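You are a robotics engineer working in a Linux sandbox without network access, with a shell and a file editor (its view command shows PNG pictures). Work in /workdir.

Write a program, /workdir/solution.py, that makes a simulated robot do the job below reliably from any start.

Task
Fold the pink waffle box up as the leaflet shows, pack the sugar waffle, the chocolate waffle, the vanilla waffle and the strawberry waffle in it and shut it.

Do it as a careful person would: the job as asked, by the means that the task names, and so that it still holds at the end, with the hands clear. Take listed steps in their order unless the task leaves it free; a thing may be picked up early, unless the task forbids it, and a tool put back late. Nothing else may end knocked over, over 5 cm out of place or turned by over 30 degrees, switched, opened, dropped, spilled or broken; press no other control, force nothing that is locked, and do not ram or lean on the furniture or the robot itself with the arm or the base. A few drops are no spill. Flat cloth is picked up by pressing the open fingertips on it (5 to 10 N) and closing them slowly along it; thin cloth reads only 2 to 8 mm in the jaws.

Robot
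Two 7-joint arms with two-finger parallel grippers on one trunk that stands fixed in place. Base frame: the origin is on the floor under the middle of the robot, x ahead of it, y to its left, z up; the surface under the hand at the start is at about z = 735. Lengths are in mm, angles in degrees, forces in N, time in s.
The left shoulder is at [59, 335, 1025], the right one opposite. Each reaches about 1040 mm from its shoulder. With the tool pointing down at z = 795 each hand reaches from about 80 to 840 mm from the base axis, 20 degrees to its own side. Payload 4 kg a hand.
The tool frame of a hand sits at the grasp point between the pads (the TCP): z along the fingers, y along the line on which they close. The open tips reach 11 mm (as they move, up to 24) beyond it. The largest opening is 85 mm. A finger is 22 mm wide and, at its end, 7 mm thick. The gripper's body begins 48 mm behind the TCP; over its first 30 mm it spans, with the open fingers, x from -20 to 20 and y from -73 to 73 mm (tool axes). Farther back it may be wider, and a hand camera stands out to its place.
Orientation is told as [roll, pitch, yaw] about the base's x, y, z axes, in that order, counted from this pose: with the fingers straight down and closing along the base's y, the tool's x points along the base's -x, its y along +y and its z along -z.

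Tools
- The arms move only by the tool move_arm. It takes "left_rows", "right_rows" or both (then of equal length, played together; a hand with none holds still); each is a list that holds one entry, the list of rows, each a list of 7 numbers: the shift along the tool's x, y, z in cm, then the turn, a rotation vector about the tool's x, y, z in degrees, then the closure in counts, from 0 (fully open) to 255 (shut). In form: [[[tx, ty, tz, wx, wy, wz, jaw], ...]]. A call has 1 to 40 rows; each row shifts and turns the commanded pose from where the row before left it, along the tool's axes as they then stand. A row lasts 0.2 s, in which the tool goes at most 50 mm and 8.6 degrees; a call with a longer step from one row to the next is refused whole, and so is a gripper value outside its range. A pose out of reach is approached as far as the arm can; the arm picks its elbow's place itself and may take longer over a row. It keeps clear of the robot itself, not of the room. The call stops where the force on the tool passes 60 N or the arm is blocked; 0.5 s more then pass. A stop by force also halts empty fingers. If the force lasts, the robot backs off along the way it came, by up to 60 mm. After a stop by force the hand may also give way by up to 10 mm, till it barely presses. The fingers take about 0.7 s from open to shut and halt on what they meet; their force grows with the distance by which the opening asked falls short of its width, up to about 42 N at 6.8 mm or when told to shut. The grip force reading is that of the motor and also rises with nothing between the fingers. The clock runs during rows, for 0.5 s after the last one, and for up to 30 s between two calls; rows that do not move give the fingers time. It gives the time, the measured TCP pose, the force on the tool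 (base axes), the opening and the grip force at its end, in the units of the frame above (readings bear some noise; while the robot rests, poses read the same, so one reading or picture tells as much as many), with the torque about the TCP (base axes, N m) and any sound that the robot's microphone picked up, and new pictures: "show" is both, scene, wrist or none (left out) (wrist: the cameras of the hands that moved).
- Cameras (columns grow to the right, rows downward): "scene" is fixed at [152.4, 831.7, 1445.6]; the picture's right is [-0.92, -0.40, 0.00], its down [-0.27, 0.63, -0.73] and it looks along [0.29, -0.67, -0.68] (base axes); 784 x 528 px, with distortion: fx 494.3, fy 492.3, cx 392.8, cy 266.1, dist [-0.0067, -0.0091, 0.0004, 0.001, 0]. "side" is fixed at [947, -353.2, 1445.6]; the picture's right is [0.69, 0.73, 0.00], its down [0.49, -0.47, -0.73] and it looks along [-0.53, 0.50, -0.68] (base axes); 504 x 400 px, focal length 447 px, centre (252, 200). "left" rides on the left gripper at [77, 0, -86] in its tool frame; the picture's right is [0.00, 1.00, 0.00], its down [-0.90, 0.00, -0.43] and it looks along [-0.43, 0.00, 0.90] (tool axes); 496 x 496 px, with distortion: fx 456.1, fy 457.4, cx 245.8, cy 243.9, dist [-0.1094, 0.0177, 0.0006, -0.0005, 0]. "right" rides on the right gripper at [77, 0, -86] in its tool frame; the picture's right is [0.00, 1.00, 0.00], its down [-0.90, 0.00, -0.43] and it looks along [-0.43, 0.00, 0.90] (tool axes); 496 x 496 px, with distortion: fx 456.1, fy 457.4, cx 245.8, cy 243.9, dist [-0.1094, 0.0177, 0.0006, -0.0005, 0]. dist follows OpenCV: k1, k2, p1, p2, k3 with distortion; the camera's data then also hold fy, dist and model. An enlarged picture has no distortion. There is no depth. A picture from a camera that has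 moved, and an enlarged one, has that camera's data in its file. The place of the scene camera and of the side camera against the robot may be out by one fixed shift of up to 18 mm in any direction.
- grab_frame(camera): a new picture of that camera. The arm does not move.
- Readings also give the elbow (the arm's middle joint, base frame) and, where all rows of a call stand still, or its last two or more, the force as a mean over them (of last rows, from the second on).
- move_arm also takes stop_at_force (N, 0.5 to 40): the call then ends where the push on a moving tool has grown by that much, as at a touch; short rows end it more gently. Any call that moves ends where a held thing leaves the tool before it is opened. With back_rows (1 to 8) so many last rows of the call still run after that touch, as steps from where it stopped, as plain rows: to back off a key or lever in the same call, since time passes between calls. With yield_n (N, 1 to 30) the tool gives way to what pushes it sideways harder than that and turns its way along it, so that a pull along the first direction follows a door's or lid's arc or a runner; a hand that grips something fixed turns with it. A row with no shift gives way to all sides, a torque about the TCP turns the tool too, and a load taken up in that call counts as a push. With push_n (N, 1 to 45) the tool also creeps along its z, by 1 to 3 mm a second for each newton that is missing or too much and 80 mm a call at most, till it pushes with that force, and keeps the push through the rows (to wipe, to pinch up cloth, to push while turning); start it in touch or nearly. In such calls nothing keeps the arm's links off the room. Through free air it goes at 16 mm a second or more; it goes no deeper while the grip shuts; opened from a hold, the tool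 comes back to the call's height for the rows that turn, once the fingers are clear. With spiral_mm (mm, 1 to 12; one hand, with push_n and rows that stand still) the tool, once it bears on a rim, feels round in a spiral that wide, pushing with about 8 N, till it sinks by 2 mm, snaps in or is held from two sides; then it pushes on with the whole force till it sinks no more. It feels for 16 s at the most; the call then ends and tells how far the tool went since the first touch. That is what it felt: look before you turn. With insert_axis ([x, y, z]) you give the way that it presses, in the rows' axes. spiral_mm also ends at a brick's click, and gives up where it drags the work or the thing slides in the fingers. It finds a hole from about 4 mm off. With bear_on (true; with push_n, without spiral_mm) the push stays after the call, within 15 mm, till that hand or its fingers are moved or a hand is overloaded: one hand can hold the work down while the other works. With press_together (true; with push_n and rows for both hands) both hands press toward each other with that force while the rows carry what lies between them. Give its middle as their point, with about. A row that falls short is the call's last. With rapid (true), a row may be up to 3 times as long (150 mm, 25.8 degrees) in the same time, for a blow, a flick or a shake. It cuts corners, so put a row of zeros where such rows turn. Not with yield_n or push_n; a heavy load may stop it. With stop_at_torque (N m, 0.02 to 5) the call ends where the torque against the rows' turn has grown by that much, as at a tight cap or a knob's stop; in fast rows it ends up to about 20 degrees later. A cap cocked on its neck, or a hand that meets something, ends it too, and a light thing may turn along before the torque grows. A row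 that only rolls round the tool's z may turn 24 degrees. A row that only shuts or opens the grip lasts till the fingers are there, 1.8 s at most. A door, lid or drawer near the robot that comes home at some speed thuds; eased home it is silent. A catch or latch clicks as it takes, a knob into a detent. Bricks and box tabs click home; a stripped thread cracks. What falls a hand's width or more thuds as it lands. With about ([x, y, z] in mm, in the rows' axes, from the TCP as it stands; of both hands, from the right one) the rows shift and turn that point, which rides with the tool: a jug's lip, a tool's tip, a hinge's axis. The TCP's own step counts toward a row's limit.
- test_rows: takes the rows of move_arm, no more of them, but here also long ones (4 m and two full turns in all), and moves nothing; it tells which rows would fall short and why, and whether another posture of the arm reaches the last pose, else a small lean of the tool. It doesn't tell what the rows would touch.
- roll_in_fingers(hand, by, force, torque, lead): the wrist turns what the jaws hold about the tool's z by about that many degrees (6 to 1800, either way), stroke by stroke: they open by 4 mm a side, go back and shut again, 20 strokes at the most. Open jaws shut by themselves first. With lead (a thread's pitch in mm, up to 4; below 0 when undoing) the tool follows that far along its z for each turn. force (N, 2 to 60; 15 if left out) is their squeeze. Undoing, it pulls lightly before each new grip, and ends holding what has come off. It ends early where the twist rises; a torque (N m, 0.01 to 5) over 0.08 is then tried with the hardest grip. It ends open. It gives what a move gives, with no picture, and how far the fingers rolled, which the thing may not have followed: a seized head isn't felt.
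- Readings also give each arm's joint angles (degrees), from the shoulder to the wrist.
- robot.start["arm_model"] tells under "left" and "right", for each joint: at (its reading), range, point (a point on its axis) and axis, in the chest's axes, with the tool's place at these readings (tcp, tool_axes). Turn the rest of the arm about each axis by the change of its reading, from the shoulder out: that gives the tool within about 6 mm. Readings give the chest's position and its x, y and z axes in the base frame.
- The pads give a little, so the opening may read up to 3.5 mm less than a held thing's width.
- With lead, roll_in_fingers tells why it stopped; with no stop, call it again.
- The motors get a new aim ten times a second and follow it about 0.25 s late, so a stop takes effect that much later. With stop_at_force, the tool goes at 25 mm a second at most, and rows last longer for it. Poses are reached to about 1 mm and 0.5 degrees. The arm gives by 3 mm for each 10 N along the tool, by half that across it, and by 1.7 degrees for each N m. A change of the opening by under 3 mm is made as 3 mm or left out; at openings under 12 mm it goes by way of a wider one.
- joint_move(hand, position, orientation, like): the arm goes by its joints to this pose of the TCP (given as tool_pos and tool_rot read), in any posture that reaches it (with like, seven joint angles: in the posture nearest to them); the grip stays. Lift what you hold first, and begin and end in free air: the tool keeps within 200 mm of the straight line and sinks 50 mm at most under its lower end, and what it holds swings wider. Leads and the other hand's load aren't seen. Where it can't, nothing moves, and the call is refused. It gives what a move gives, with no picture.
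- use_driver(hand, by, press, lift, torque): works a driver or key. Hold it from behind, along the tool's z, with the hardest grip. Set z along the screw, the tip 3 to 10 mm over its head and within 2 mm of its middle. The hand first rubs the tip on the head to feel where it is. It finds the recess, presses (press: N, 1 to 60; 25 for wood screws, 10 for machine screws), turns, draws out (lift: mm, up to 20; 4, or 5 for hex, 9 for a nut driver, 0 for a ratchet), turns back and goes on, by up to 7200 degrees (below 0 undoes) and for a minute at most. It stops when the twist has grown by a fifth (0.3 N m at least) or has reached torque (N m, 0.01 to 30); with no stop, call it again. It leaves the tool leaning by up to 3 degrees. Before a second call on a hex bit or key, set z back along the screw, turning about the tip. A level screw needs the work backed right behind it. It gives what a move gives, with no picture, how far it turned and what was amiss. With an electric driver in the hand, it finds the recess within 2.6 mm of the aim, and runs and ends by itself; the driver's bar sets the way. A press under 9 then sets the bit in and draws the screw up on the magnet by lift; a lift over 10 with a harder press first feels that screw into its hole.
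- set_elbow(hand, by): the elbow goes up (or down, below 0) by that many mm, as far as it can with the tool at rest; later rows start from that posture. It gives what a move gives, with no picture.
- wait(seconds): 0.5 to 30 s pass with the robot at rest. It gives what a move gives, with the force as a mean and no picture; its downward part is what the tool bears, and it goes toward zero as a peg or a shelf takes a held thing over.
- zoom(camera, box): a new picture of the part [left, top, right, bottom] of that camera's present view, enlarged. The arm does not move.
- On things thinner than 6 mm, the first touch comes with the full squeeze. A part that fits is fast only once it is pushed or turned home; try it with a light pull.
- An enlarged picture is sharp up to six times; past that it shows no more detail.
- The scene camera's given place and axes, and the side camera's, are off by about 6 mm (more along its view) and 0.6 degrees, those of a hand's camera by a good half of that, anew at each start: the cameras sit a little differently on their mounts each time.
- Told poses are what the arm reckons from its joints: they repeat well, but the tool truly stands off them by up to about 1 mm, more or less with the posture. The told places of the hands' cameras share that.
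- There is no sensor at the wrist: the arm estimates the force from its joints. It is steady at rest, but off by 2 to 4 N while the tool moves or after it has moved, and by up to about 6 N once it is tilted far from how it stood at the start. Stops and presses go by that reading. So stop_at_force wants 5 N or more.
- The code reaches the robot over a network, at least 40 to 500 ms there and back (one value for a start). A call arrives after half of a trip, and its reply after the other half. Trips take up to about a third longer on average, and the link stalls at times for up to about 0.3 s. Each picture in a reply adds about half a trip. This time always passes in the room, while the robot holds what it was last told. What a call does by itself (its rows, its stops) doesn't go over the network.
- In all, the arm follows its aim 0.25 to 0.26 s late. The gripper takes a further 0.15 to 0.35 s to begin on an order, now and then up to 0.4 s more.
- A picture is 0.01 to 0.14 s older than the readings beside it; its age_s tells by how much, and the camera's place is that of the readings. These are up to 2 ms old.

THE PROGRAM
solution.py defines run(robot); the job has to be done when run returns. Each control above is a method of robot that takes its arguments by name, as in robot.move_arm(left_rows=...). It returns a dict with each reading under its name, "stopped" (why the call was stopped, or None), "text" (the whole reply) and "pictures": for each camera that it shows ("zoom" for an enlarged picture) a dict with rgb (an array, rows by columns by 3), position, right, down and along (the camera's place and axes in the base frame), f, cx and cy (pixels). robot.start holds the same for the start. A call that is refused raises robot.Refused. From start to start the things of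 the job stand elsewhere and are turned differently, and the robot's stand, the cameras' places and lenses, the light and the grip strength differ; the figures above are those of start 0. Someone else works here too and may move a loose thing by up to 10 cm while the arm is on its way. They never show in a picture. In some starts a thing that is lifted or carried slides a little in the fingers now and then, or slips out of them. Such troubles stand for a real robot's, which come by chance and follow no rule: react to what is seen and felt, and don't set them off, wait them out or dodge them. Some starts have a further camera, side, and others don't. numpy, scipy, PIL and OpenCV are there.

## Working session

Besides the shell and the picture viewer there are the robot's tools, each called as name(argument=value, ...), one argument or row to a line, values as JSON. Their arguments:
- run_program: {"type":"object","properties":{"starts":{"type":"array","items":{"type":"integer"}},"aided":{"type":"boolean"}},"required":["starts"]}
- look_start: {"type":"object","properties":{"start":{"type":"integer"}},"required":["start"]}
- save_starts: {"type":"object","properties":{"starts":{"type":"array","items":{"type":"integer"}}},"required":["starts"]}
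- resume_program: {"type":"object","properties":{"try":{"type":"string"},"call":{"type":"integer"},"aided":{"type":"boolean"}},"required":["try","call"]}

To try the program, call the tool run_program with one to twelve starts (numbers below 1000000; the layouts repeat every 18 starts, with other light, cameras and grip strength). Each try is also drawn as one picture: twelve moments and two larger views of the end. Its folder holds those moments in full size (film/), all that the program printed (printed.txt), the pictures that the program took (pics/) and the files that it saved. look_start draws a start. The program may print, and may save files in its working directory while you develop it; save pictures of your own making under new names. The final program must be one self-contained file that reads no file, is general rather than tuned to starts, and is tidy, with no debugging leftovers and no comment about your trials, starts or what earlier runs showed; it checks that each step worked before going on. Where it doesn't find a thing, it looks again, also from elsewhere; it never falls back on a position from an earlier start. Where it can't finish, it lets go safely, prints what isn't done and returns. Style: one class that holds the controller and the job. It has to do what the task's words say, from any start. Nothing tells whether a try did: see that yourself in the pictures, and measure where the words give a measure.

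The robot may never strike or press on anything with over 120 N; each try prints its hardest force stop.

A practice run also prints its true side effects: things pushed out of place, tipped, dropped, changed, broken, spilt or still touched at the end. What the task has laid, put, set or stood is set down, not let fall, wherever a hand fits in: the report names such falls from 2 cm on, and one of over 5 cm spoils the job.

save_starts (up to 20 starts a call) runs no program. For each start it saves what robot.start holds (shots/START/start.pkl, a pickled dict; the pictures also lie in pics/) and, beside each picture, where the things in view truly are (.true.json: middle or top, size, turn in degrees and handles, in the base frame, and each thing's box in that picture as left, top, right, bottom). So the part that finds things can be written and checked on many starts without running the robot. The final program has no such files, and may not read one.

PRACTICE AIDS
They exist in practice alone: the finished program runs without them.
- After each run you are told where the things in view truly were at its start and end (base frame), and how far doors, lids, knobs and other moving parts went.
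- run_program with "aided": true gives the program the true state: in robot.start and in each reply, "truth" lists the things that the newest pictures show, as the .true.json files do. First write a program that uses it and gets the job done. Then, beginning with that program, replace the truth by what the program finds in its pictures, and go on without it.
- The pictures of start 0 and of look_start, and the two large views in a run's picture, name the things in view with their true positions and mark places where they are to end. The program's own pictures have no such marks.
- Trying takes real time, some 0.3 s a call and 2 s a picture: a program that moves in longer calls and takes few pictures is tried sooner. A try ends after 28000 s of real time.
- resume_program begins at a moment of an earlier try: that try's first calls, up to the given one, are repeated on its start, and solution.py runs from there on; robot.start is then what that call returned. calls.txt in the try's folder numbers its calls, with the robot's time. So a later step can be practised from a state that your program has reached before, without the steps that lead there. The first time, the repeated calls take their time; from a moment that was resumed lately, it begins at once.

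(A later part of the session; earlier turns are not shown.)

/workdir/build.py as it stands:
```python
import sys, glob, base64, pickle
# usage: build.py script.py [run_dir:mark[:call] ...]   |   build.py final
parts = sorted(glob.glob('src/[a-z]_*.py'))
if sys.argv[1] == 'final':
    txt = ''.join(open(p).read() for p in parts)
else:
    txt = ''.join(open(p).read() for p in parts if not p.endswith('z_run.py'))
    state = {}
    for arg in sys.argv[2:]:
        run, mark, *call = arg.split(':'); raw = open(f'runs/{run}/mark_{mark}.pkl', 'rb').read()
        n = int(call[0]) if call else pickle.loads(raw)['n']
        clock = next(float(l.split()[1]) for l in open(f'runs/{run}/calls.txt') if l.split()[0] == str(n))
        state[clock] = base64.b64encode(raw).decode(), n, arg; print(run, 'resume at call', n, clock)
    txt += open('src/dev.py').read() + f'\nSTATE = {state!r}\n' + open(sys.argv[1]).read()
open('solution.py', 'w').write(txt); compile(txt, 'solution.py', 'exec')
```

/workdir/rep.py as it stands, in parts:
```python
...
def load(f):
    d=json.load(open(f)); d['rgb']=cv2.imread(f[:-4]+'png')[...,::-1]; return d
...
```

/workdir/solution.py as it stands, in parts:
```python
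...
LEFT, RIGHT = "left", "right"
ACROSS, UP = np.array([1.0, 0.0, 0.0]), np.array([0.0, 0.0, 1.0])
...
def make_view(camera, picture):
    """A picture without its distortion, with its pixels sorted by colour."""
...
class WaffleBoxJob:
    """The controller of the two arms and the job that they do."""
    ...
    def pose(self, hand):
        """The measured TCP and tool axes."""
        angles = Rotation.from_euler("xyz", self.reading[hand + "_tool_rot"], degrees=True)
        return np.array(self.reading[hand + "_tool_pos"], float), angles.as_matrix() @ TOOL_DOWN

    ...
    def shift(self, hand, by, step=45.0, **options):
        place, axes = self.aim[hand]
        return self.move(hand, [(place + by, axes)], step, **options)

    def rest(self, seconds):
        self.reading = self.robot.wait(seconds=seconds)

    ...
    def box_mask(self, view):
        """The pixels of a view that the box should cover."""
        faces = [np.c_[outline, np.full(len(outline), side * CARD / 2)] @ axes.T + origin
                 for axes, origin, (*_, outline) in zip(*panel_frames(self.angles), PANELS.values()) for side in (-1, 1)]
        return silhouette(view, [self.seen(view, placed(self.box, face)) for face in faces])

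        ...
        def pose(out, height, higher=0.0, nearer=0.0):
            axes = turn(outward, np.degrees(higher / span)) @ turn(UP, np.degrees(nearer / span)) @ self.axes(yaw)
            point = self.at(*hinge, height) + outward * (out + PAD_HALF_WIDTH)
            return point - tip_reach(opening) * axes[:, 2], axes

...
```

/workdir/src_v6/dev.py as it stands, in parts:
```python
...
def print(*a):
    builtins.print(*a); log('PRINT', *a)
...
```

save_starts(
  starts=[4080,4081,4082,4083,4084,4085,4086,4087,4088,4089,4090,4091,4092,4093,4094,4095,4096,4097,4098,4099],
)

```text
shots/4080: start.pkl, pics/000_scene.true.json, pics/000_right.true.json, pics/000_left.true.json, pics/000_side.true.json
shots/4081: start.pkl, pics/000_scene.true.json, pics/000_right.true.json, pics/000_left.true.json, pics/000_side.true.json
shots/4082: start.pkl, pics/000_scene.true.json, pics/000_right.true.json, pics/000_left.true.json, pics/000_side.true.json
shots/4083: start.pkl, pics/000_scene.true.json, pics/000_right.true.json, pics/000_left.true.json, pics/000_side.true.json
shots/4084: start.pkl, pics/000_scene.true.json, pics/000_right.true.json, pics/000_left.true.json, pics/000_side.true.json
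shots/4085: start.pkl, pics/000_scene.true.json, pics/000_right.true.json, pics/000_left.true.json, pics/000_side.true.json
shots/4086: start.pkl, pics/000_scene.true.json, pics/000_right.true.json, pics/000_left.true.json, pics/000_side.true.json
shots/4087: start.pkl, pics/000_scene.true.json, pics/000_right.true.json, pics/000_left.true.json, pics/000_side.true.json
shots/4088: start.pkl, pics/000_scene.true.json, pics/000_right.true.json, pics/000_left.true.json, pics/000_side.true.json
shots/4089: start.pkl, pics/000_scene.true.json, pics/000_right.true.json, pics/000_left.true.json, pics/000_side.true.json
shots/4090: start.pkl, pics/000_scene.true.json, pics/000_right.true.json, pics/000_left.true.json, pics/000_side.true.json
shots/4091: start.pkl, pics/000_scene.true.json, pics/000_right.true.json, pics/000_left.true.json, pics/000_side.true.json
shots/4092: start.pkl, pics/000_scene.true.json, pics/000_right.true.json, pics/000_left.true.json, pics/000_side.true.json
shots/4093: start.pkl, pics/000_scene.true.json, pics/000_right.true.json, pics/000_left.true.json, pics/000_side.true.json
shots/4094: start.pkl, pics/000_scene.true.json, pics/000_right.true.json, pics/000_left.true.json, pics/000_side.true.json
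shots/4095: start.pkl, pics/000_scene.true.json, pics/000_right.true.json, pics/000_left.true.json, pics/000_side.true.json
shots/4096: start.pkl, pics/000_scene.true.json, pics/000_right.true.json, pics/000_left.true.json, pics/000_side.true.json
shots/4097: start.pkl, pics/000_scene.true.json, pics/000_right.true.json, pics/000_left.true.json, pics/000_side.true.json
shots/4098: start.pkl, pics/000_scene.true.json, pics/000_right.true.json, pics/000_left.true.json, pics/000_side.true.json
shots/4099: start.pkl, pics/000_scene.true.json, pics/000_right.true.json, pics/000_left.true.json, pics/000_side.true.json
```

save_starts(
  starts=[4100,4101,4102,4103,4104,4105,4106,4107,4108,4109,4110,4111,4112,4113,4114,4115,4116,4117,4118,4119],
)

```text
shots/4100: start.pkl, pics/000_scene.true.json, pics/000_right.true.json, pics/000_left.true.json, pics/000_side.true.json
shots/4101: start.pkl, pics/000_scene.true.json, pics/000_right.true.json, pics/000_left.true.json, pics/000_side.true.json
shots/4102: start.pkl, pics/000_scene.true.json, pics/000_right.true.json, pics/000_left.true.json, pics/000_side.true.json
shots/4103: start.pkl, pics/000_scene.true.json, pics/000_right.true.json, pics/000_left.true.json, pics/000_side.true.json
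shots/4104: start.pkl, pics/000_scene.true.json, pics/000_right.true.json, pics/000_left.true.json, pics/000_side.true.json
shots/4105: start.pkl, pics/000_scene.true.json, pics/000_right.true.json, pics/000_left.true.json, pics/000_side.true.json
shots/4106: start.pkl, pics/000_scene.true.json, pics/000_right.true.json, pics/000_left.true.json, pics/000_side.true.json
shots/4107: start.pkl, pics/000_scene.true.json, pics/000_right.true.json, pics/000_left.true.json, pics/000_side.true.json
shots/4108: start.pkl, pics/000_scene.true.json, pics/000_right.true.json, pics/000_left.true.json, pics/000_side.true.json
shots/4109: start.pkl, pics/000_scene.true.json, pics/000_right.true.json, pics/000_left.true.json, pics/000_side.true.json
shots/4110: start.pkl, pics/000_scene.true.json, pics/000_right.true.json, pics/000_left.true.json, pics/000_side.true.json
shots/4111: start.pkl, pics/000_scene.true.json, pics/000_right.true.json, pics/000_left.true.json, pics/000_side.true.json
shots/4112: start.pkl, pics/000_scene.true.json, pics/000_right.true.json, pics/000_left.true.json, pics/000_side.true.json
shots/4113: start.pkl, pics/000_scene.true.json, pics/000_right.true.json, pics/000_left.true.json, pics/000_side.true.json
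shots/4114: start.pkl, pics/000_scene.true.json, pics/000_right.true.json, pics/000_left.true.json, pics/000_side.true.json
shots/4115: start.pkl, pics/000_scene.true.json, pics/000_right.true.json, pics/000_left.true.json, pics/000_side.true.json
shots/4116: start.pkl, pics/000_scene.true.json, pics/000_right.true.json, pics/000_left.true.json, pics/000_side.true.json
shots/4117: start.pkl, pics/000_scene.true.json, pics/000_right.true.json, pics/000_left.true.json, pics/000_side.true.json
shots/4118: start.pkl, pics/000_scene.true.json, pics/000_right.true.json, pics/000_left.true.json, pics/000_side.true.json
shots/4119: start.pkl, pics/000_scene.true.json, pics/000_right.true.json, pics/000_left.true.json, pics/000_side.true.json
```

```bash
cd /workdir; sed -n '431,445p;461,470p;489,498p;533,541p' runs/069_start3016/calls.txt | awk '{printf "%s:%s:%s  ", $1,$2,substr($4,1,4)}'; echo
cat > col2.py <<'EOF'
import json,glob,pickle,numpy as np,cv2,os,sys
import solution_v6 as S
rows=[]; noside=[]
for d in sorted(glob.glob('shots/*'),key=lambda p:int(p.split('/')[1])):
    n=int(d.split('/')[1]); st=pickle.load(open(d+'/start.pkl','rb'))
    if 'side' not in st['pictures']: noside.append(n)
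    T={}
    for f in glob.glob(d+'/pics/*.true.json'):
        t=json.load(open(f)); t=t if isinstance(t,list) else t.get('things',t)
        for x in t: T[x['name']]=x
    b=T.get('pink waffle box')
    if not b: continue
    class R: start=st
    j=S.WaffleBoxJob(R); j.box=np.array([*b['centre'][:2],b['yaw']])
    for c,p in st['pictures'].items():
        v=S.make_view(c,p); m=j.box_mask(v); k=9 if c in('scene','side') else 15
        inn=cv2.erode(m,np.ones((2*k+1,)*2))>0; ring=(cv2.dilate(m,np.ones((6*k+1,)*2))>0)&~(cv2.dilate(m,np.ones((2*k+1,)*2))>0)
        col=(v['redness']>0.15)&(v['rgb'][...,0]>50)
        if c in('left','right'): ring=~(cv2.dilate(m,np.ones((2*k+1,)*2))>0)
        P=inn&col; W=ring&col
        med=lambda M,k: float(np.median(v[k][M])) if M.sum()>600 else np.nan
        rows.append((n,c,med(P,'redness'),med(P,'yellowness'),med(P,'light'),med(W,'redness'),med(W,'yellowness'),med(W,'light')))
pickle.dump(rows,open('/tmp/rows.pkl','wb')); print('no side',noside)
names='pinkR pinkY pinkL woodR woodY woodL'.split()
for c in('scene','side','left','right'):
    for i,nm in enumerate(names):
        r=sorted((x[2+i],x[0]) for x in rows if x[1]==c and not np.isnan(x[2+i]))
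        print(c,nm,len(r),' '.join(f'{v:.2f}@{n}' for v,n in r[:3]),'|',f'{r[len(r)//2][0]:.2f}','|',' '.join(f'{v:.2f}@{n}' for v,n in r[-3:]))
EOF
python3 col2.py
cat > /tmp/mini.py <<'EOF'

class Talk:
    def __init__(s, r): s.r = r; s.Refused = r.Refused
    def __getattr__(s, n):
        def call(**k):
            r = getattr(s.r, n)(**k)
            print(n, [l[:150] for l in r['text'].split('\n') if l.split(':')[0] not in r], r['stopped'], r.get('right_tool_pos'), r.get('right_width'), r.get('right_gripper_force'), r.get('heard'))
            return r
        return call
def run(robot):
    j = WaffleBoxJob.__new__(WaffleBoxJob); j.robot = Talk(robot); j.reading = robot.start
    print(robot.start['text'][:100], robot.start.get('stopped'), robot.start.get('right_width'), robot.start.get('right_gripper_force'))
    j.aim = {h: j.pose(h) for h in (LEFT, RIGHT)}; j.opening = {h: 49.6 for h in (LEFT, RIGHT)}; j.relief = {}; j.clicks = 0; j.carrying = True
    try: j.shift(RIGHT, 60 * UP, step=20.0); j.rest(1.0)
    except RuntimeError as e: print(e)
EOF
cat src/[a-g]_*.py /tmp/mini.py > solution.py
```

```text
431:712.9:move  432:713.0:grab  433:715.4:move  434:716.4:move  435:717.6:move  436:718.7:wait  437:720.3:move  438:721.3:wait  439:722.1:move  440:722.9:move  441:723.9:move  442:724.7:move  443:725.9:move  444:729.4:move  445:730.2:join  461:748.5:move  462:749.7:move  463:751.7:move  464:752.8:wait  465:753.9:move  466:755.0:wait  467:755.8:move  468:756.6:move  469:757.8:move  470:759.3:move  489:779.1:join  490:779.9:join  491:781.1:move  492:782.3:move  493:782.4:grab  494:782.5:grab  495:782.7:grab  496:782.8:grab  497:785.2:move  498:785.3:grab  533:821.9:grab  534:823.5:move  535:824.9:move  536:826.0:move  537:826.1:grab  538:826.3:grab  539:826.4:grab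  540:826.6:grab  541:831.1:move  
no side []
scene pinkR 139 0.29@4096 0.33@4088 0.34@4104 | 0.42 | 0.51@4026 0.51@3 0.52@4014
scene pinkY 139 -0.07@4104 -0.07@4017 -0.06@4048 | 0.02 | 0.11@11 0.11@0 0.12@5
scene pinkL 139 71.31@4086 73.53@4060 76.88@4070 | 103.62 | 143.69@4096 146.56@4000 149.13@4032
scene woodR 139 0.24@4096 0.26@4088 0.27@4028 | 0.35 | 0.44@10 0.44@4014 0.45@4113
scene woodY 139 0.46@17 0.47@4036 0.47@4096 | 0.57 | 0.69@4072 0.69@5 0.72@4099
scene woodL 139 70.95@4060 71.60@4070 74.61@4086 | 99.80 | 135.41@4032 143.99@4000 149.51@4034
side pinkR 139 0.27@4015 0.28@4010 0.28@4043 | 0.42 | 0.52@4 0.52@4074 0.56@4001
side pinkY 139 -0.09@4015 -0.08@4061 -0.07@4021 | 0.02 | 0.10@4114 0.10@4072 0.11@4113
side pinkL 139 64.88@4113 73.76@4014 75.86@4016 | 105.72 | 147.85@4000 151.88@4080 193.65@4043
side woodR 139 0.20@4015 0.26@4010 0.27@4096 | 0.35 | 0.45@4074 0.46@4 0.48@4001
side woodY 139 0.45@4015 0.47@4022 0.47@4057 | 0.58 | 0.69@12 0.71@4072 0.73@4113
side woodL 139 62.16@4113 67.47@4014 74.01@4016 | 99.31 | 134.48@4000 152.27@4080 166.80@4043
left pinkR 139 0.32@4015 0.33@4100 0.34@4096 | 0.42 | 0.51@4099 0.51@15 0.52@4026
left pinkY 139 -0.08@4022 -0.08@4048 -0.07@4086 | 0.01 | 0.10@4114 0.12@11 0.13@13
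left pinkL 139 70.46@4063 73.34@4067 74.96@4084 | 105.44 | 137.61@4032 147.04@4046 151.90@4096
left woodR 139 0.27@4015 0.28@3 0.28@4048 | 0.36 | 0.46@15 0.46@4067 0.46@4033
left woodY 139 0.49@4104 0.50@4022 0.50@4092 | 0.58 | 0.69@11 0.71@4099 0.72@13
left woodL 139 63.12@4067 67.18@4063 76.67@4045 | 102.72 | 135.79@4046 137.30@4080 140.70@4109
right pinkR 7 0.39@4020 0.40@4110 0.41@4078 | 0.41 | 0.41@4092 0.44@16 0.44@4042
right pinkY 7 -0.03@4092 0.01@4078 0.01@4006 | 0.03 | 0.03@4020 0.07@4042 0.07@16
right pinkL 7 94.70@4006 99.54@4078 101.13@4110 | 101.58 | 116.23@16 125.51@4092 128.86@4020
right woodR 139 0.24@4034 0.29@4066 0.30@4010 | 0.38 | 0.45@4003 0.46@4074 0.47@4033
right woodY 139 0.48@4 0.49@4108 0.49@4018 | 0.63 | 0.71@13 0.72@11 0.72@4074
right woodL 139 82.19@4014 83.42@4034 87.33@4078 | 118.50 | 148.97@4015 152.79@4054 153.20@4105
```

resume_program(
  try="069_start3016",
  call=436,
)

```text
start 3016: the program ran to its end; ended at 721 s after 2 calls; force stops 0; side effects: none; picture: runs/078_start3016/film.png
truly, at the start (base frame, mm): pink waffle box middle [434.0, 232.0, 736.0], turned 28.0 degrees; sugar waffle middle [489.0, -58.0, 749.0], turned 106.0 degrees; pink waffle box inside top [433.0, 234.0, 737.0], turned 28.0 degrees; chocolate waffle middle [416.0, -76.0, 749.0], turned 101.0 degrees; vanilla waffle middle [516.0, -168.0, 749.0], turned 103.0 degrees; strawberry waffle middle [443.0, -186.0, 749.0], turned 107.0 degrees; pink waffle box right side middle [549.0, 295.0, 736.0], turned to 0.0 degrees (shut 90.0, open 0.0); pink waffle box back wall middle [382.0, 329.0, 736.0], turned to -0.0 degrees (shut 90.0, open 0.0); pink waffle box right back ear middle [497.0, 391.0, 736.0], turned to 0.0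 degrees (shut 90.0, open 0.0); pink waffle box front wall middle [486.0, 136.0, 736.0], turned to -0.0 degrees (shut 90.0, open 0.0); pink waffle box right front ear middle [602.0, 196.0, 736.0], turned to -0.0 degrees (shut 90.0, open 0.0); pink waffle box wall top middle [499.0, 112.0, 736.0], turned to -0.0 degrees (shut 90.0, open 0.0); pink waffle box left side middle [319.0, 170.0, 736.0], turned to 0.0 degrees (shut 90.0, open 0.0); waffle tray middle [466.0, -122.0, 741.0], turned 14.0 degrees; pink waffle box inner wall middle [512.0, 88.0, 736.0], turned to -0.0 degrees (shut 90.0, open 0.0); pink waffle box lid middle [331.0, 422.0, 736.0], turned to -0.0 degrees (shut 90.0, open 0.0)
truly, at the end (base frame, mm): pink waffle box middle [477.0, 131.0, 736.0], turned -3.0 degrees; sugar waffle middle [526.0, 174.0, 747.0], turned 178.0 degrees; pink waffle box inside top [477.0, 133.0, 737.0], turned -3.0 degrees; chocolate waffle middle [432.0, 174.0, 747.0], turned 177.0 degrees; vanilla waffle middle [523.0, 103.0, 747.0], turned 177.0 degrees; strawberry waffle middle [454.0, -51.0, 749.0], turned 144.0 degrees; pink waffle box wall top middle [473.0, 48.0, 785.0], turned to 83.6 degrees (shut 90.0, open 0.0); pink waffle box lid flap middle [490.0, 386.0, 879.0], turned to 62.0 degrees (shut 90.0, open 0.0); pink waffle box front wall middle [473.0, 45.0, 761.0], turned to 89.4 degrees (shut 90.0, open 0.0); waffle tray middle [466.0, -122.0, 741.0], turned 14.0 degrees; pink waffle box inner wall middle [473.0, 52.0, 762.0], turned to 95.5 degrees (shut 90.0, open 0.0); pink waffle box left front ear middle [395.0, 52.0, 761.0], turned to 89.6 degrees (shut 90.0, open 0.0); pink waffle box right front ear middle [550.0, 44.0, 760.0], turned to 89.6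 degrees (shut 90.0, open 0.0); pink waffle box lid middle [487.0, 322.0, 812.0], turned to -0.8 degrees (shut 90.0, open 0.0); pink waffle box right lid wing middle [588.0, 309.0, 829.0], turned to 91.3 degrees (shut 90.0, open 0.0); pink waffle box left lid wing middle [385.0, 319.0, 829.0], turned to 91.9 degrees (shut 90.0, open 0.0)
truly, parts that move: pink waffle box right side turns from 90 (shut) to 0 (open) degrees: 0 at the start, 0 to 139.3 on the way, 90.3 at the end; pink waffle box back wall turns from 90 (shut) to 0 (open) degrees: -0 at the start, -0.2 to 90.8 on the way, 36.1 at the end; pink waffle box right back ear turns from 90 (shut) to 0 (open) degrees: 0 at the start, -7.3 to 147.5 on the way, 86.6 at the end; pink waffle box front wall turns from 90 (shut) to 0 (open) degrees: -0 at the start, -0 to 90.8 on the way, 89.4 at the end; pink waffle box right front ear turns from 90 (shut) to 0 (open) degrees: -0 at the start, -7.3 to 146.9 on the way, 89.6 at the end; pink waffle box wall top turns from 90 (shut) to 0 (open) degrees: -0 at the start, -0 to 99.9 on the way, 83.6 at the end; pink waffle box left side turns from 90 (shut) to 0 (open) degrees: 0 at the start, 0 to 140 on the way, 89 at the end; pink waffle box inner wall turns from 90 (shut) to 0 (open) degrees: -0 at the start, -0 to 107.7 on the way, 95.5 at the end
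clock: 718.7
left_tool_pos: [488.5, 360.7, 985.3]
left_tool_rot: [0.3, 25.2, 86.7]
left_wrist_force: None 50.7 3.8
move_arm [] stopped in row 3 (right hand): the held thing left the tool; the commanded pose is now the measured one [452.9, -47.1, 823.7] 49.1 0.0 None
wait [] None [452.8, -47.1, 823.4] 49.1 0.1 None
a waffle has slipped out of the fingers
```

```bash
cd /workdir; cat exp.py; rm -rf src_v7; cp -r src src_v7; python3 build.py exp.py
```

```text
def script(j): whole(j)
```

run_program(
  starts=[4096,4015,4034,4014,4033,4113,4043,4067,4074,4099,4104,3017],
  aided=true,
)

```text
start 4096: the program ran to its end; ended at 894 s after 453 calls; force stops 0; side effects: none; picture: runs/079_start4096/film.png
truly, at the start (base frame, mm): pink waffle box middle [434.0, 232.0, 736.0], turned 28.0 degrees; sugar waffle middle [489.0, -58.0, 749.0], turned 106.0 degrees; pink waffle box inside top [433.0, 234.0, 737.0], turned 28.0 degrees; chocolate waffle middle [416.0, -76.0, 749.0], turned 101.0 degrees; vanilla waffle middle [516.0, -168.0, 749.0], turned 103.0 degrees; strawberry waffle middle [443.0, -186.0, 749.0], turned 107.0 degrees; waffle tray middle [466.0, -122.0, 741.0], turned 14.0 degrees; pink waffle box right side middle [549.0, 295.0, 736.0], turned to 0.0 degrees (shut 90.0, open 0.0); pink waffle box right back ear middle [497.0, 391.0, 736.0], turned to 0.0 degrees (shut 90.0, open 0.0); pink waffle box right front ear middle [602.0, 196.0, 736.0], turned to -0.0 degrees (shut 90.0, open 0.0); pink waffle box back wall middle [382.0, 329.0, 736.0], turned to -0.0 degrees (shut 90.0, open 0.0); pink waffle box front wall middle [486.0, 136.0, 736.0], turned to -0.0 degrees (shut 90.0, open 0.0); pink waffle box inner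 wall middle [512.0, 88.0, 736.0], turned to -0.0 degrees (shut 90.0, open 0.0); waffle box leaflet middle [782.0, 196.0, 868.0], turned -92.0 degrees; pink waffle box wall top middle [499.0, 112.0, 736.0], turned to -0.0 degrees (shut 90.0, open 0.0); pink waffle box right lid wing middle [437.0, 483.0, 736.0], turned to 0.0 degrees (shut 90.0, open 0.0)
truly, at the end (base frame, mm): pink waffle box inside top [479.0, 133.0, 737.0], turned -3.0 degrees; pink waffle box wall top middle [475.0, 49.0, 785.0], turned to 83.4 degrees (shut 90.0, open 0.0); pink waffle box front wall middle [475.0, 46.0, 761.0], turned to 89.4 degrees (shut 90.0, open 0.0); pink waffle box inner wall middle [475.0, 52.0, 762.0], turned to 95.7 degrees (shut 90.0, open 0.0); pink waffle box lid flap middle [475.0, 56.0, 758.0], turned to 85.1 degrees (shut 90.0, open 0.0); pink waffle box lid middle [480.0, 138.0, 782.0], turned to 94.6 degrees (shut 90.0, open 0.0); pink waffle box left lid wing middle [378.0, 141.0, 762.0], turned to 91.8 degrees (shut 90.0, open 0.0); pink waffle box right lid wing middle [582.0, 130.0, 762.0], turned to 90.1 degrees (shut 90.0, open 0.0); pink waffle box left side middle [373.0, 137.0, 761.0], turned to 89.6 degrees (shut 90.0, open 0.0); pink waffle box back wall middle [484.0, 218.0, 761.0], turned to 87.6 degrees (shut 90.0, open 0.0); pink waffle box right side middle [585.0, 126.0, 761.0], turned to 90.0 degrees (shut 90.0, open 0.0); waffle tray middle [466.0, -122.0, 741.0], turned 14.0 degrees; waffle box leaflet middle [782.0, 196.0, 868.0], turned -92.0 degrees
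truly, parts that move: pink waffle box right side turns from 90 (shut) to 0 (open) degrees: 0 at the start, 0 to 139 on the way, 90 at the end; pink waffle box right back ear turns from 90 (shut) to 0 (open) degrees: 0 at the start, -6.7 to 148.7 on the way, 89.4 at the end; pink waffle box right front ear turns from 90 (shut) to 0 (open) degrees: -0 at the start, -6.7 to 145.4 on the way, 89.6 at the end; pink waffle box back wall turns from 90 (shut) to 0 (open) degrees: -0 at the start, -0.3 to 91 on the way, 87.6 at the end; pink waffle box front wall turns from 90 (shut) to 0 (open) degrees: -0 at the start, -0 to 90.5 on the way, 89.4 at the end; pink waffle box inner wall turns from 90 (shut) to 0 (open) degrees: -0 at the start, -0 to 108.3 on the way, 95.7 at the end; pink waffle box wall top turns from 90 (shut) to 0 (open) degrees: -0 at the start, -0 to 99.3 on the way, 83.4 at the end; pink waffle box right lid wing turns from 90 (shut) to 0 (open) degrees: 0 at the start, 0 to 153.1 on the way, 90.1 at the end
ALL DONE, clicks 2

start 4015: the program ran to its end; ended at 733 s after 447 calls; force stops 0; side effects: none; picture: runs/079_start4015/film.png
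truly, at the start (base frame, mm): pink waffle box middle [380.0, 149.0, 736.0], turned -6.0 degrees; sugar waffle middle [392.0, -152.0, 749.0], turned 135.0 degrees; pink waffle box inside top [380.0, 150.0, 737.0], turned -6.0 degrees; chocolate waffle middle [336.0, -204.0, 749.0], turned 130.0 degrees; vanilla waffle middle [470.0, -235.0, 749.0], turned 132.0 degrees; strawberry waffle middle [414.0, -287.0, 749.0], turned 136.0 degrees; pink waffle box right side middle [510.0, 135.0, 736.0], turned to 0.0 degrees (shut 90.0, open 0.0); waffle tray middle [403.0, -220.0, 741.0], turned 43.0 degrees; pink waffle box right front ear middle [498.0, 24.0, 736.0], turned to -0.0 degrees (shut 90.0, open 0.0); pink waffle box front wall middle [368.0, 39.0, 736.0], turned to -0.0 degrees (shut 90.0, open 0.0); pink waffle box wall top middle [366.0, 12.0, 736.0], turned to -0.0 degrees (shut 90.0, open 0.0); pink waffle box inner wall middle [363.0, -14.0, 736.0], turned to -0.0 degrees (shut 90.0, open 0.0); pink waffle box right back ear middle [521.0, 244.0, 736.0], turned to 0.0 degrees (shut 90.0, open 0.0); pink waffle box back wall middle [391.0, 258.0, 736.0], turned to -0.0 degrees (shut 90.0, open 0.0); waffle box leaflet middle [738.0, 118.0, 868.0], turned -92.0 degrees; pink waffle box left side middle [250.0, 162.0, 736.0], turned to 0.0 degrees (shut 90.0, open 0.0)
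truly, at the end (base frame, mm): pink waffle box middle [491.0, 48.0, 736.0], turned 1.0 degrees; pink waffle box inside top [491.0, 49.0, 737.0], turned 1.0 degrees; pink waffle box wall top middle [492.0, -35.0, 785.0], turned to 82.5 degrees (shut 90.0, open 0.0); pink waffle box front wall middle [492.0, -38.0, 761.0], turned to 89.5 degrees (shut 90.0, open 0.0); pink waffle box inner wall middle [492.0, -32.0, 762.0], turned to 96.6 degrees (shut 90.0, open 0.0); pink waffle box lid flap middle [492.0, -28.0, 758.0], turned to 85.1 degrees (shut 90.0, open 0.0); pink waffle box lid middle [491.0, 54.0, 782.0], turned to 94.7 degrees (shut 90.0, open 0.0); pink waffle box left lid wing middle [388.0, 50.0, 762.0], turned to 89.8 degrees (shut 90.0, open 0.0); pink waffle box right lid wing middle [593.0, 52.0, 762.0], turned to 89.7 degrees (shut 90.0, open 0.0); pink waffle box left side middle [384.0, 46.0, 761.0], turned to 89.6 degrees (shut 90.0, open 0.0); pink waffle box right side middle [597.0, 49.0, 761.0], turned to 90.2 degrees (shut 90.0, open 0.0); pink waffle box back wall middle [490.0, 134.0, 761.0], turned to 87.6 degrees (shut 90.0, open 0.0); waffle tray middle [403.0, -220.0, 741.0], turned 43.0 degrees; waffle box leaflet middle [738.0, 118.0, 868.0], turned -92.0 degrees
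truly, parts that move: pink waffle box right side turns from 90 (shut) to 0 (open) degrees: 0 at the start, 0 to 138.5 on the way, 90.2 at the end; pink waffle box right front ear turns from 90 (shut) to 0 (open) degrees: -0 at the start, -5.5 to 147.6 on the way, 89.6 at the end; pink waffle box front wall turns from 90 (shut) to 0 (open) degrees: -0 at the start, -0 to 90.5 on the way, 89.5 at the end; pink waffle box wall top turns from 90 (shut) to 0 (open) degrees: -0 at the start, -0 to 99.4 on the way, 82.5 at the end; pink waffle box inner wall turns from 90 (shut) to 0 (open) degrees: -0 at the start, -0 to 107.5 on the way, 96.6 at the end; pink waffle box right back ear turns from 90 (shut) to 0 (open) degrees: 0 at the start, -5.5 to 147.1 on the way, 89.5 at the end; pink waffle box back wall turns from 90 (shut) to 0 (open) degrees: -0 at the start, -0.2 to 91 on the way, 87.6 at the end; pink waffle box left side turns from 90 (shut) to 0 (open) degrees: 0 at the start, 0 to 139.3 on the way, 89.6 at the end
ALL DONE, clicks 2

start 4034: the program ran to its end; ended at 152 s after 87 calls; force stops 0; side effects: none; picture: runs/079_start4034/film.png
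truly, at the start (base frame, mm): pink waffle box middle [400.0, 254.0, 736.0], turned 9.0 degrees; sugar waffle middle [446.0, -116.0, 749.0], turned 158.0 degrees; pink waffle box inside top [400.0, 255.0, 737.0], turned 9.0 degrees; chocolate waffle middle [415.0, -185.0, 749.0], turned 153.0 degrees; vanilla waffle middle [551.0, -163.0, 749.0], turned 155.0 degrees; strawberry waffle middle [520.0, -232.0, 749.0], turned 159.0 degrees; waffle tray middle [483.0, -174.0, 741.0], turned 66.0 degrees; pink waffle box right side middle [529.0, 274.0, 736.0], turned to 0.0 degrees (shut 90.0, open 0.0); pink waffle box right front ear middle [547.0, 164.0, 736.0], turned to -0.0 degrees (shut 90.0, open 0.0); pink waffle box front wall middle [418.0, 145.0, 736.0], turned to -0.0 degrees (shut 90.0, open 0.0); pink waffle box right back ear middle [511.0, 382.0, 736.0], turned to 0.0 degrees (shut 90.0, open 0.0); pink waffle box wall top middle [422.0, 118.0, 736.0], turned to -0.0 degrees (shut 90.0, open 0.0); pink waffle box back wall middle [383.0, 362.0, 736.0], turned to -0.0 degrees (shut 90.0, open 0.0); pink waffle box inner wall middle [426.0, 92.0, 736.0], turned to -0.0 degrees (shut 90.0, open 0.0); pink waffle box left side middle [271.0, 233.0, 736.0], turned to 0.0 degrees (shut 90.0, open 0.0); waffle box leaflet middle [783.0, 182.0, 868.0], turned -90.0 degrees
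truly, at the end (base frame, mm): pink waffle box middle [481.0, 378.0, 736.0], turned -3.0 degrees; sugar waffle middle [446.0, -116.0, 749.0], turned 158.0 degrees; pink waffle box inside top [481.0, 380.0, 738.0], turned -3.0 degrees; chocolate waffle middle [415.0, -185.0, 749.0], turned 153.0 degrees; vanilla waffle middle [551.0, -163.0, 749.0], turned 155.0 degrees; strawberry waffle middle [520.0, -232.0, 749.0], turned 159.0 degrees; pink waffle box right side middle [590.0, 372.0, 760.0], turned to 82.4 degrees (shut 90.0, open 0.0); pink waffle box front wall middle [475.0, 269.0, 736.0], turned to 0.1 degrees (shut 90.0, open 0.0); pink waffle box right front ear middle [584.0, 261.0, 760.0], turned to -0.7 degrees (shut 90.0, open 0.0); pink waffle box wall top middle [473.0, 242.0, 736.0], turned to 0.0 degrees (shut 90.0, open 0.0); pink waffle box back wall middle [487.0, 488.0, 736.0], turned to -0.1 degrees (shut 90.0, open 0.0); pink waffle box right back ear middle [597.0, 482.0, 760.0], turned to -0.7 degrees (shut 90.0, open 0.0); pink waffle box inner wall middle [472.0, 215.0, 736.0], turned to 0.0 degrees (shut 90.0, open 0.0); pink waffle box left side middle [350.0, 386.0, 736.0], turned to -0.0 degrees (shut 90.0, open 0.0); pink waffle box left front ear middle [345.0, 274.0, 736.0], turned to 0.1 degrees (shut 90.0, open 0.0); pink waffle box left back ear middle [357.0, 495.0, 736.0], turned to 0.1 degrees (shut 90.0, open 0.0)
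truly, parts that move: pink waffle box right side turns from 90 (shut) to 0 (open) degrees: 0 at the start, 0 to 140 on the way, 82.4 at the end; pink waffle box right front ear turns from 90 (shut) to 0 (open) degrees: -0 at the start, -8.7 to -0 on the way, -0.7 at the end; pink waffle box front wall turns from 90 (shut) to 0 (open) degrees: -0 at the start, -0 to 0.1 on the way, 0.1 at the end; pink waffle box right back ear turns from 90 (shut) to 0 (open) degrees: 0 at the start, -8.7 to 0 on the way, -0.7 at the end; pink waffle box wall top turns from 90 (shut) to 0 (open) degrees: -0 at the start, -0 to -0 on the way, 0 at the end; pink waffle box back wall turns from 90 (shut) to 0 (open) degrees: -0 at the start, -0.1 to -0 on the way, -0.1 at the end; pink waffle box inner wall turns from 90 (shut) to 0 (open) degrees: -0 at the start, -0 to -0 on the way, 0 at the end; pink waffle box left side turns from 90 (shut) to 0 (open) degrees: 0 at the start, 0 to 0 on the way, -0 at the end
Trying again: the right hand did not get to its place.
TROUBLE the right hand did not get to its place

start 4014: the program ran to its end; ended at 949 s after 450 calls; force stops 0; side effects: none; picture: runs/079_start4014/film.png
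truly, at the start (base frame, mm): pink waffle box middle [414.0, 246.0, 736.0], turned -14.0 degrees; sugar waffle middle [491.0, -229.0, 749.0], turned -38.0 degrees; pink waffle box inside top [414.0, 248.0, 737.0], turned -14.0 degrees; chocolate waffle middle [540.0, -171.0, 749.0], turned -43.0 degrees; vanilla waffle middle [404.0, -156.0, 749.0], turned -41.0 degrees; strawberry waffle middle [452.0, -98.0, 749.0], turned -37.0 degrees; pink waffle box right back ear middle [567.0, 320.0, 736.0], turned to 0.0 degrees (shut 90.0, open 0.0); pink waffle box right side middle [541.0, 214.0, 736.0], turned to 0.0 degrees (shut 90.0, open 0.0); pink waffle box back wall middle [441.0, 353.0, 736.0], turned to -0.0 degrees (shut 90.0, open 0.0); pink waffle box right lid wing middle [585.0, 429.0, 736.0], turned to 0.0 degrees (shut 90.0, open 0.0); pink waffle box lid middle [467.0, 455.0, 736.0], turned to 0.0 degrees (shut 90.0, open 0.0); pink waffle box right front ear middle [513.0, 106.0, 736.0], turned to -0.0 degrees (shut 90.0, open 0.0); waffle tray middle [472.0, -164.0, 741.0], turned -130.0 degrees; pink waffle box front wall middle [387.0, 140.0, 736.0], turned to -0.0 degrees (shut 90.0, open 0.0); waffle box leaflet middle [789.0, 128.0, 868.0], turned -86.0 degrees; pink waffle box left back ear middle [314.0, 384.0, 736.0], turned to 0.0 degrees (shut 90.0, open 0.0)
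truly, at the end (base frame, mm): pink waffle box middle [486.0, 99.0, 736.0], turned -1.0 degrees; pink waffle box inside top [486.0, 101.0, 737.0], turned -1.0 degrees; pink waffle box wall top middle [486.0, 16.0, 785.0], turned to 82.3 degrees (shut 90.0, open 0.0); pink waffle box front wall middle [486.0, 14.0, 761.0], turned to 89.5 degrees (shut 90.0, open 0.0); pink waffle box inner wall middle [486.0, 20.0, 762.0], turned to 96.8 degrees (shut 90.0, open 0.0); pink waffle box lid flap middle [486.0, 24.0, 758.0], turned to 85.1 degrees (shut 90.0, open 0.0); pink waffle box lid middle [486.0, 106.0, 782.0], turned to 94.7 degrees (shut 90.0, open 0.0); pink waffle box right lid wing middle [589.0, 102.0, 762.0], turned to 88.8 degrees (shut 90.0, open 0.0); pink waffle box left lid wing middle [384.0, 104.0, 762.0], turned to 90.5 degrees (shut 90.0, open 0.0); pink waffle box back wall middle [487.0, 186.0, 761.0], turned to 87.6 degrees (shut 90.0, open 0.0); pink waffle box right side middle [593.0, 98.0, 761.0], turned to 90.1 degrees (shut 90.0, open 0.0); pink waffle box left side middle [380.0, 100.0, 761.0], turned to 89.6 degrees (shut 90.0, open 0.0); waffle tray middle [472.0, -164.0, 741.0], turned -130.0 degrees; waffle box leaflet middle [789.0, 128.0, 868.0], turned -86.0 degrees
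truly, parts that move: pink waffle box right back ear turns from 90 (shut) to 0 (open) degrees: 0 at the start, -5.3 to 148 on the way, 89.5 at the end; pink waffle box right side turns from 90 (shut) to 0 (open) degrees: 0 at the start, 0 to 138.4 on the way, 90.1 at the end; pink waffle box back wall turns from 90 (shut) to 0 (open) degrees: -0 at the start, -0 to 90.9 on the way, 87.6 at the end; pink waffle box right lid wing turns from 90 (shut) to 0 (open) degrees: 0 at the start, 0 to 150.8 on the way, 88.8 at the end; pink waffle box lid turns from 90 (shut) to 0 (open) degrees: 0 at the start, -0.8 to 94.7 on the way, 94.7 at the end; pink waffle box right front ear turns from 90 (shut) to 0 (open) degrees: -0 at the start, -5.3 to 147.9 on the way, 89.6 at the end; pink waffle box front wall turns from 90 (shut) to 0 (open) degrees: -0 at the start, -0 to 90.6 on the way, 89.5 at the end; pink waffle box left back ear turns from 90 (shut) to 0 (open) degrees: 0 at the start, -7.8 to 147.5 on the way, 89.5 at the end
ALL DONE, clicks 2

start 4033: the program ran to its end; ended at 810 s after 486 calls; force stops 0; side effects: none; picture: runs/079_start4033/film.png
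truly, at the start (base frame, mm): pink waffle box middle [380.0, 149.0, 736.0], turned -6.0 degrees; sugar waffle middle [392.0, -152.0, 749.0], turned 135.0 degrees; pink waffle box inside top [380.0, 150.0, 737.0], turned -6.0 degrees; chocolate waffle middle [336.0, -204.0, 749.0], turned 130.0 degrees; vanilla waffle middle [470.0, -235.0, 749.0], turned 132.0 degrees; strawberry waffle middle [415.0, -287.0, 749.0], turned 136.0 degrees; waffle box leaflet middle [738.0, 118.0, 868.0], turned -92.0 degrees; pink waffle box right side middle [510.0, 136.0, 736.0], turned to 0.0 degrees (shut 90.0, open 0.0); pink waffle box right front ear middle [498.0, 24.0, 736.0], turned to -0.0 degrees (shut 90.0, open 0.0); pink waffle box right back ear middle [521.0, 244.0, 736.0], turned to 0.0 degrees (shut 90.0, open 0.0); pink waffle box front wall middle [368.0, 39.0, 736.0], turned to -0.0 degrees (shut 90.0, open 0.0); pink waffle box wall top middle [366.0, 13.0, 736.0], turned to -0.0 degrees (shut 90.0, open 0.0); pink waffle box inner wall middle [363.0, -14.0, 736.0], turned to -0.0 degrees (shut 90.0, open 0.0); waffle tray middle [403.0, -219.0, 741.0], turned 43.0 degrees; pink waffle box back wall middle [391.0, 258.0, 736.0], turned to -0.0 degrees (shut 90.0, open 0.0); pink waffle box right lid wing middle [523.0, 354.0, 736.0], turned to 0.0 degrees (shut 90.0, open 0.0)
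truly, at the end (base frame, mm): pink waffle box inside top [488.0, 55.0, 737.0], turned 0.0 degrees; pink waffle box wall top middle [488.0, -29.0, 785.0], turned to 83.3 degrees (shut 90.0, open 0.0); pink waffle box front wall middle [488.0, -32.0, 761.0], turned to 89.5 degrees (shut 90.0, open 0.0); pink waffle box inner wall middle [488.0, -26.0, 762.0], turned to 95.8 degrees (shut 90.0, open 0.0); pink waffle box lid flap middle [488.0, -22.0, 758.0], turned to 85.1 degrees (shut 90.0, open 0.0); pink waffle box lid middle [488.0, 60.0, 782.0], turned to 94.7 degrees (shut 90.0, open 0.0); pink waffle box left lid wing middle [385.0, 58.0, 762.0], turned to 89.9 degrees (shut 90.0, open 0.0); pink waffle box right lid wing middle [590.0, 57.0, 762.0], turned to 89.6 degrees (shut 90.0, open 0.0); pink waffle box left side middle [381.0, 54.0, 761.0], turned to 89.6 degrees (shut 90.0, open 0.0); pink waffle box right side middle [594.0, 54.0, 761.0], turned to 90.1 degrees (shut 90.0, open 0.0); pink waffle box back wall middle [488.0, 140.0, 761.0], turned to 87.6 degrees (shut 90.0, open 0.0); waffle tray middle [403.0, -219.0, 741.0], turned 43.0 degrees; waffle box leaflet middle [738.0, 118.0, 868.0], turned -92.0 degrees
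truly, parts that move: pink waffle box right side turns from 90 (shut) to 0 (open) degrees: 0 at the start, 0 to 138.9 on the way, 90.1 at the end; pink waffle box right front ear turns from 90 (shut) to 0 (open) degrees: -0 at the start, -6.4 to 146.5 on the way, 89.6 at the end; pink waffle box right back ear turns from 90 (shut) to 0 (open) degrees: 0 at the start, -6.4 to 147.1 on the way, 89.5 at the end; pink waffle box front wall turns from 90 (shut) to 0 (open) degrees: -0 at the start, -0 to 90.6 on the way, 89.5 at the end; pink waffle box wall top turns from 90 (shut) to 0 (open) degrees: -0 at the start, -0 to 99.7 on the way, 83.3 at the end; pink waffle box inner wall turns from 90 (shut) to 0 (open) degrees: -0 at the start, -0 to 108.9 on the way, 95.8 at the end; pink waffle box back wall turns from 90 (shut) to 0 (open) degrees: -0 at the start, -0.1 to 90.9 on the way, 87.6 at the end; pink waffle box right lid wing turns from 90 (shut) to 0 (open) degrees: 0 at the start, 0 to 152.8 on the way, 89.6 at the end
ALL DONE, clicks 2

start 4113: the program ran to its end; ended at 838 s after 486 calls; force stops 0; side effects: none; picture: runs/079_start4113/film.png
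truly, at the start (base frame, mm): pink waffle box middle [389.0, 276.0, 736.0], turned -5.0 degrees; sugar waffle middle [453.0, -195.0, 749.0], turned -25.0 degrees; pink waffle box inside top [389.0, 277.0, 737.0], turned -5.0 degrees; chocolate waffle middle [487.0, -127.0, 749.0], turned -30.0 degrees; vanilla waffle middle [351.0, -143.0, 749.0], turned -28.0 degrees; strawberry waffle middle [385.0, -75.0, 749.0], turned -24.0 degrees; pink waffle box right side middle [519.0, 264.0, 736.0], turned to 0.0 degrees (shut 90.0, open 0.0); waffle tray middle [419.0, -135.0, 741.0], turned -117.0 degrees; pink waffle box right front ear middle [509.0, 152.0, 736.0], turned to -0.0 degrees (shut 90.0, open 0.0); pink waffle box front wall middle [379.0, 166.0, 736.0], turned to -0.0 degrees (shut 90.0, open 0.0); waffle box leaflet middle [737.0, 289.0, 868.0], turned -95.0 degrees; pink waffle box right back ear middle [529.0, 373.0, 736.0], turned to 0.0 degrees (shut 90.0, open 0.0); pink waffle box wall top middle [376.0, 139.0, 736.0], turned to -0.0 degrees (shut 90.0, open 0.0); pink waffle box inner wall middle [374.0, 113.0, 736.0], turned to -0.0 degrees (shut 90.0, open 0.0); pink waffle box back wall middle [400.0, 385.0, 736.0], turned to -0.0 degrees (shut 90.0, open 0.0); pink waffle box left side middle [259.0, 288.0, 736.0], turned to 0.0 degrees (shut 90.0, open 0.0)
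truly, at the end (base frame, mm): pink waffle box inside top [484.0, 93.0, 737.0], turned -1.0 degrees; pink waffle box wall top middle [482.0, 8.0, 785.0], turned to 84.4 degrees (shut 90.0, open 0.0); pink waffle box front wall middle [482.0, 5.0, 761.0], turned to 89.4 degrees (shut 90.0, open 0.0); pink waffle box inner wall middle [482.0, 11.0, 762.0], turned to 94.7 degrees (shut 90.0, open 0.0); pink waffle box lid flap middle [482.0, 15.0, 758.0], turned to 85.1 degrees (shut 90.0, open 0.0); pink waffle box lid middle [484.0, 97.0, 782.0], turned to 94.6 degrees (shut 90.0, open 0.0); pink waffle box right lid wing middle [586.0, 92.0, 762.0], turned to 90.8 degrees (shut 90.0, open 0.0); waffle tray middle [419.0, -135.0, 741.0], turned -117.0 degrees; pink waffle box left lid wing middle [382.0, 97.0, 762.0], turned to 91.3 degrees (shut 90.0, open 0.0); pink waffle box right side middle [590.0, 89.0, 761.0], turned to 90.2 degrees (shut 90.0, open 0.0); pink waffle box left side middle [378.0, 94.0, 761.0], turned to 89.6 degrees (shut 90.0, open 0.0); pink waffle box back wall middle [486.0, 178.0, 761.0], turned to 87.6 degrees (shut 90.0, open 0.0); waffle box leaflet middle [739.0, 289.0, 868.0], turned -95.0 degrees
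truly, parts that move: pink waffle box right side turns from 90 (shut) to 0 (open) degrees: 0 at the start, 0 to 138.2 on the way, 90.2 at the end; pink waffle box right front ear turns from 90 (shut) to 0 (open) degrees: -0 at the start, -5.1 to 146.1 on the way, 89.6 at the end; pink waffle box front wall turns from 90 (shut) to 0 (open) degrees: -0 at the start, -0 to 90.8 on the way, 89.4 at the end; pink waffle box right back ear turns from 90 (shut) to 0 (open) degrees: 0 at the start, -5.1 to 149.1 on the way, 89.5 at the end; pink waffle box wall top turns from 90 (shut) to 0 (open) degrees: -0 at the start, -0 to 99.5 on the way, 84.4 at the end; pink waffle box inner wall turns from 90 (shut) to 0 (open) degrees: -0 at the start, -0 to 107.6 on the way, 94.7 at the end; pink waffle box back wall turns from 90 (shut) to 0 (open) degrees: -0 at the start, -0 to 91.1 on the way, 87.6 at the end; pink waffle box left side turns from 90 (shut) to 0 (open) degrees: 0 at the start, 0 to 139 on the way, 89.6 at the end
ALL DONE, clicks 2

start 4043: the program ran to its end; ended at 776 s after 449 calls; force stops 0; side effects: none; picture: runs/079_start4043/film.png
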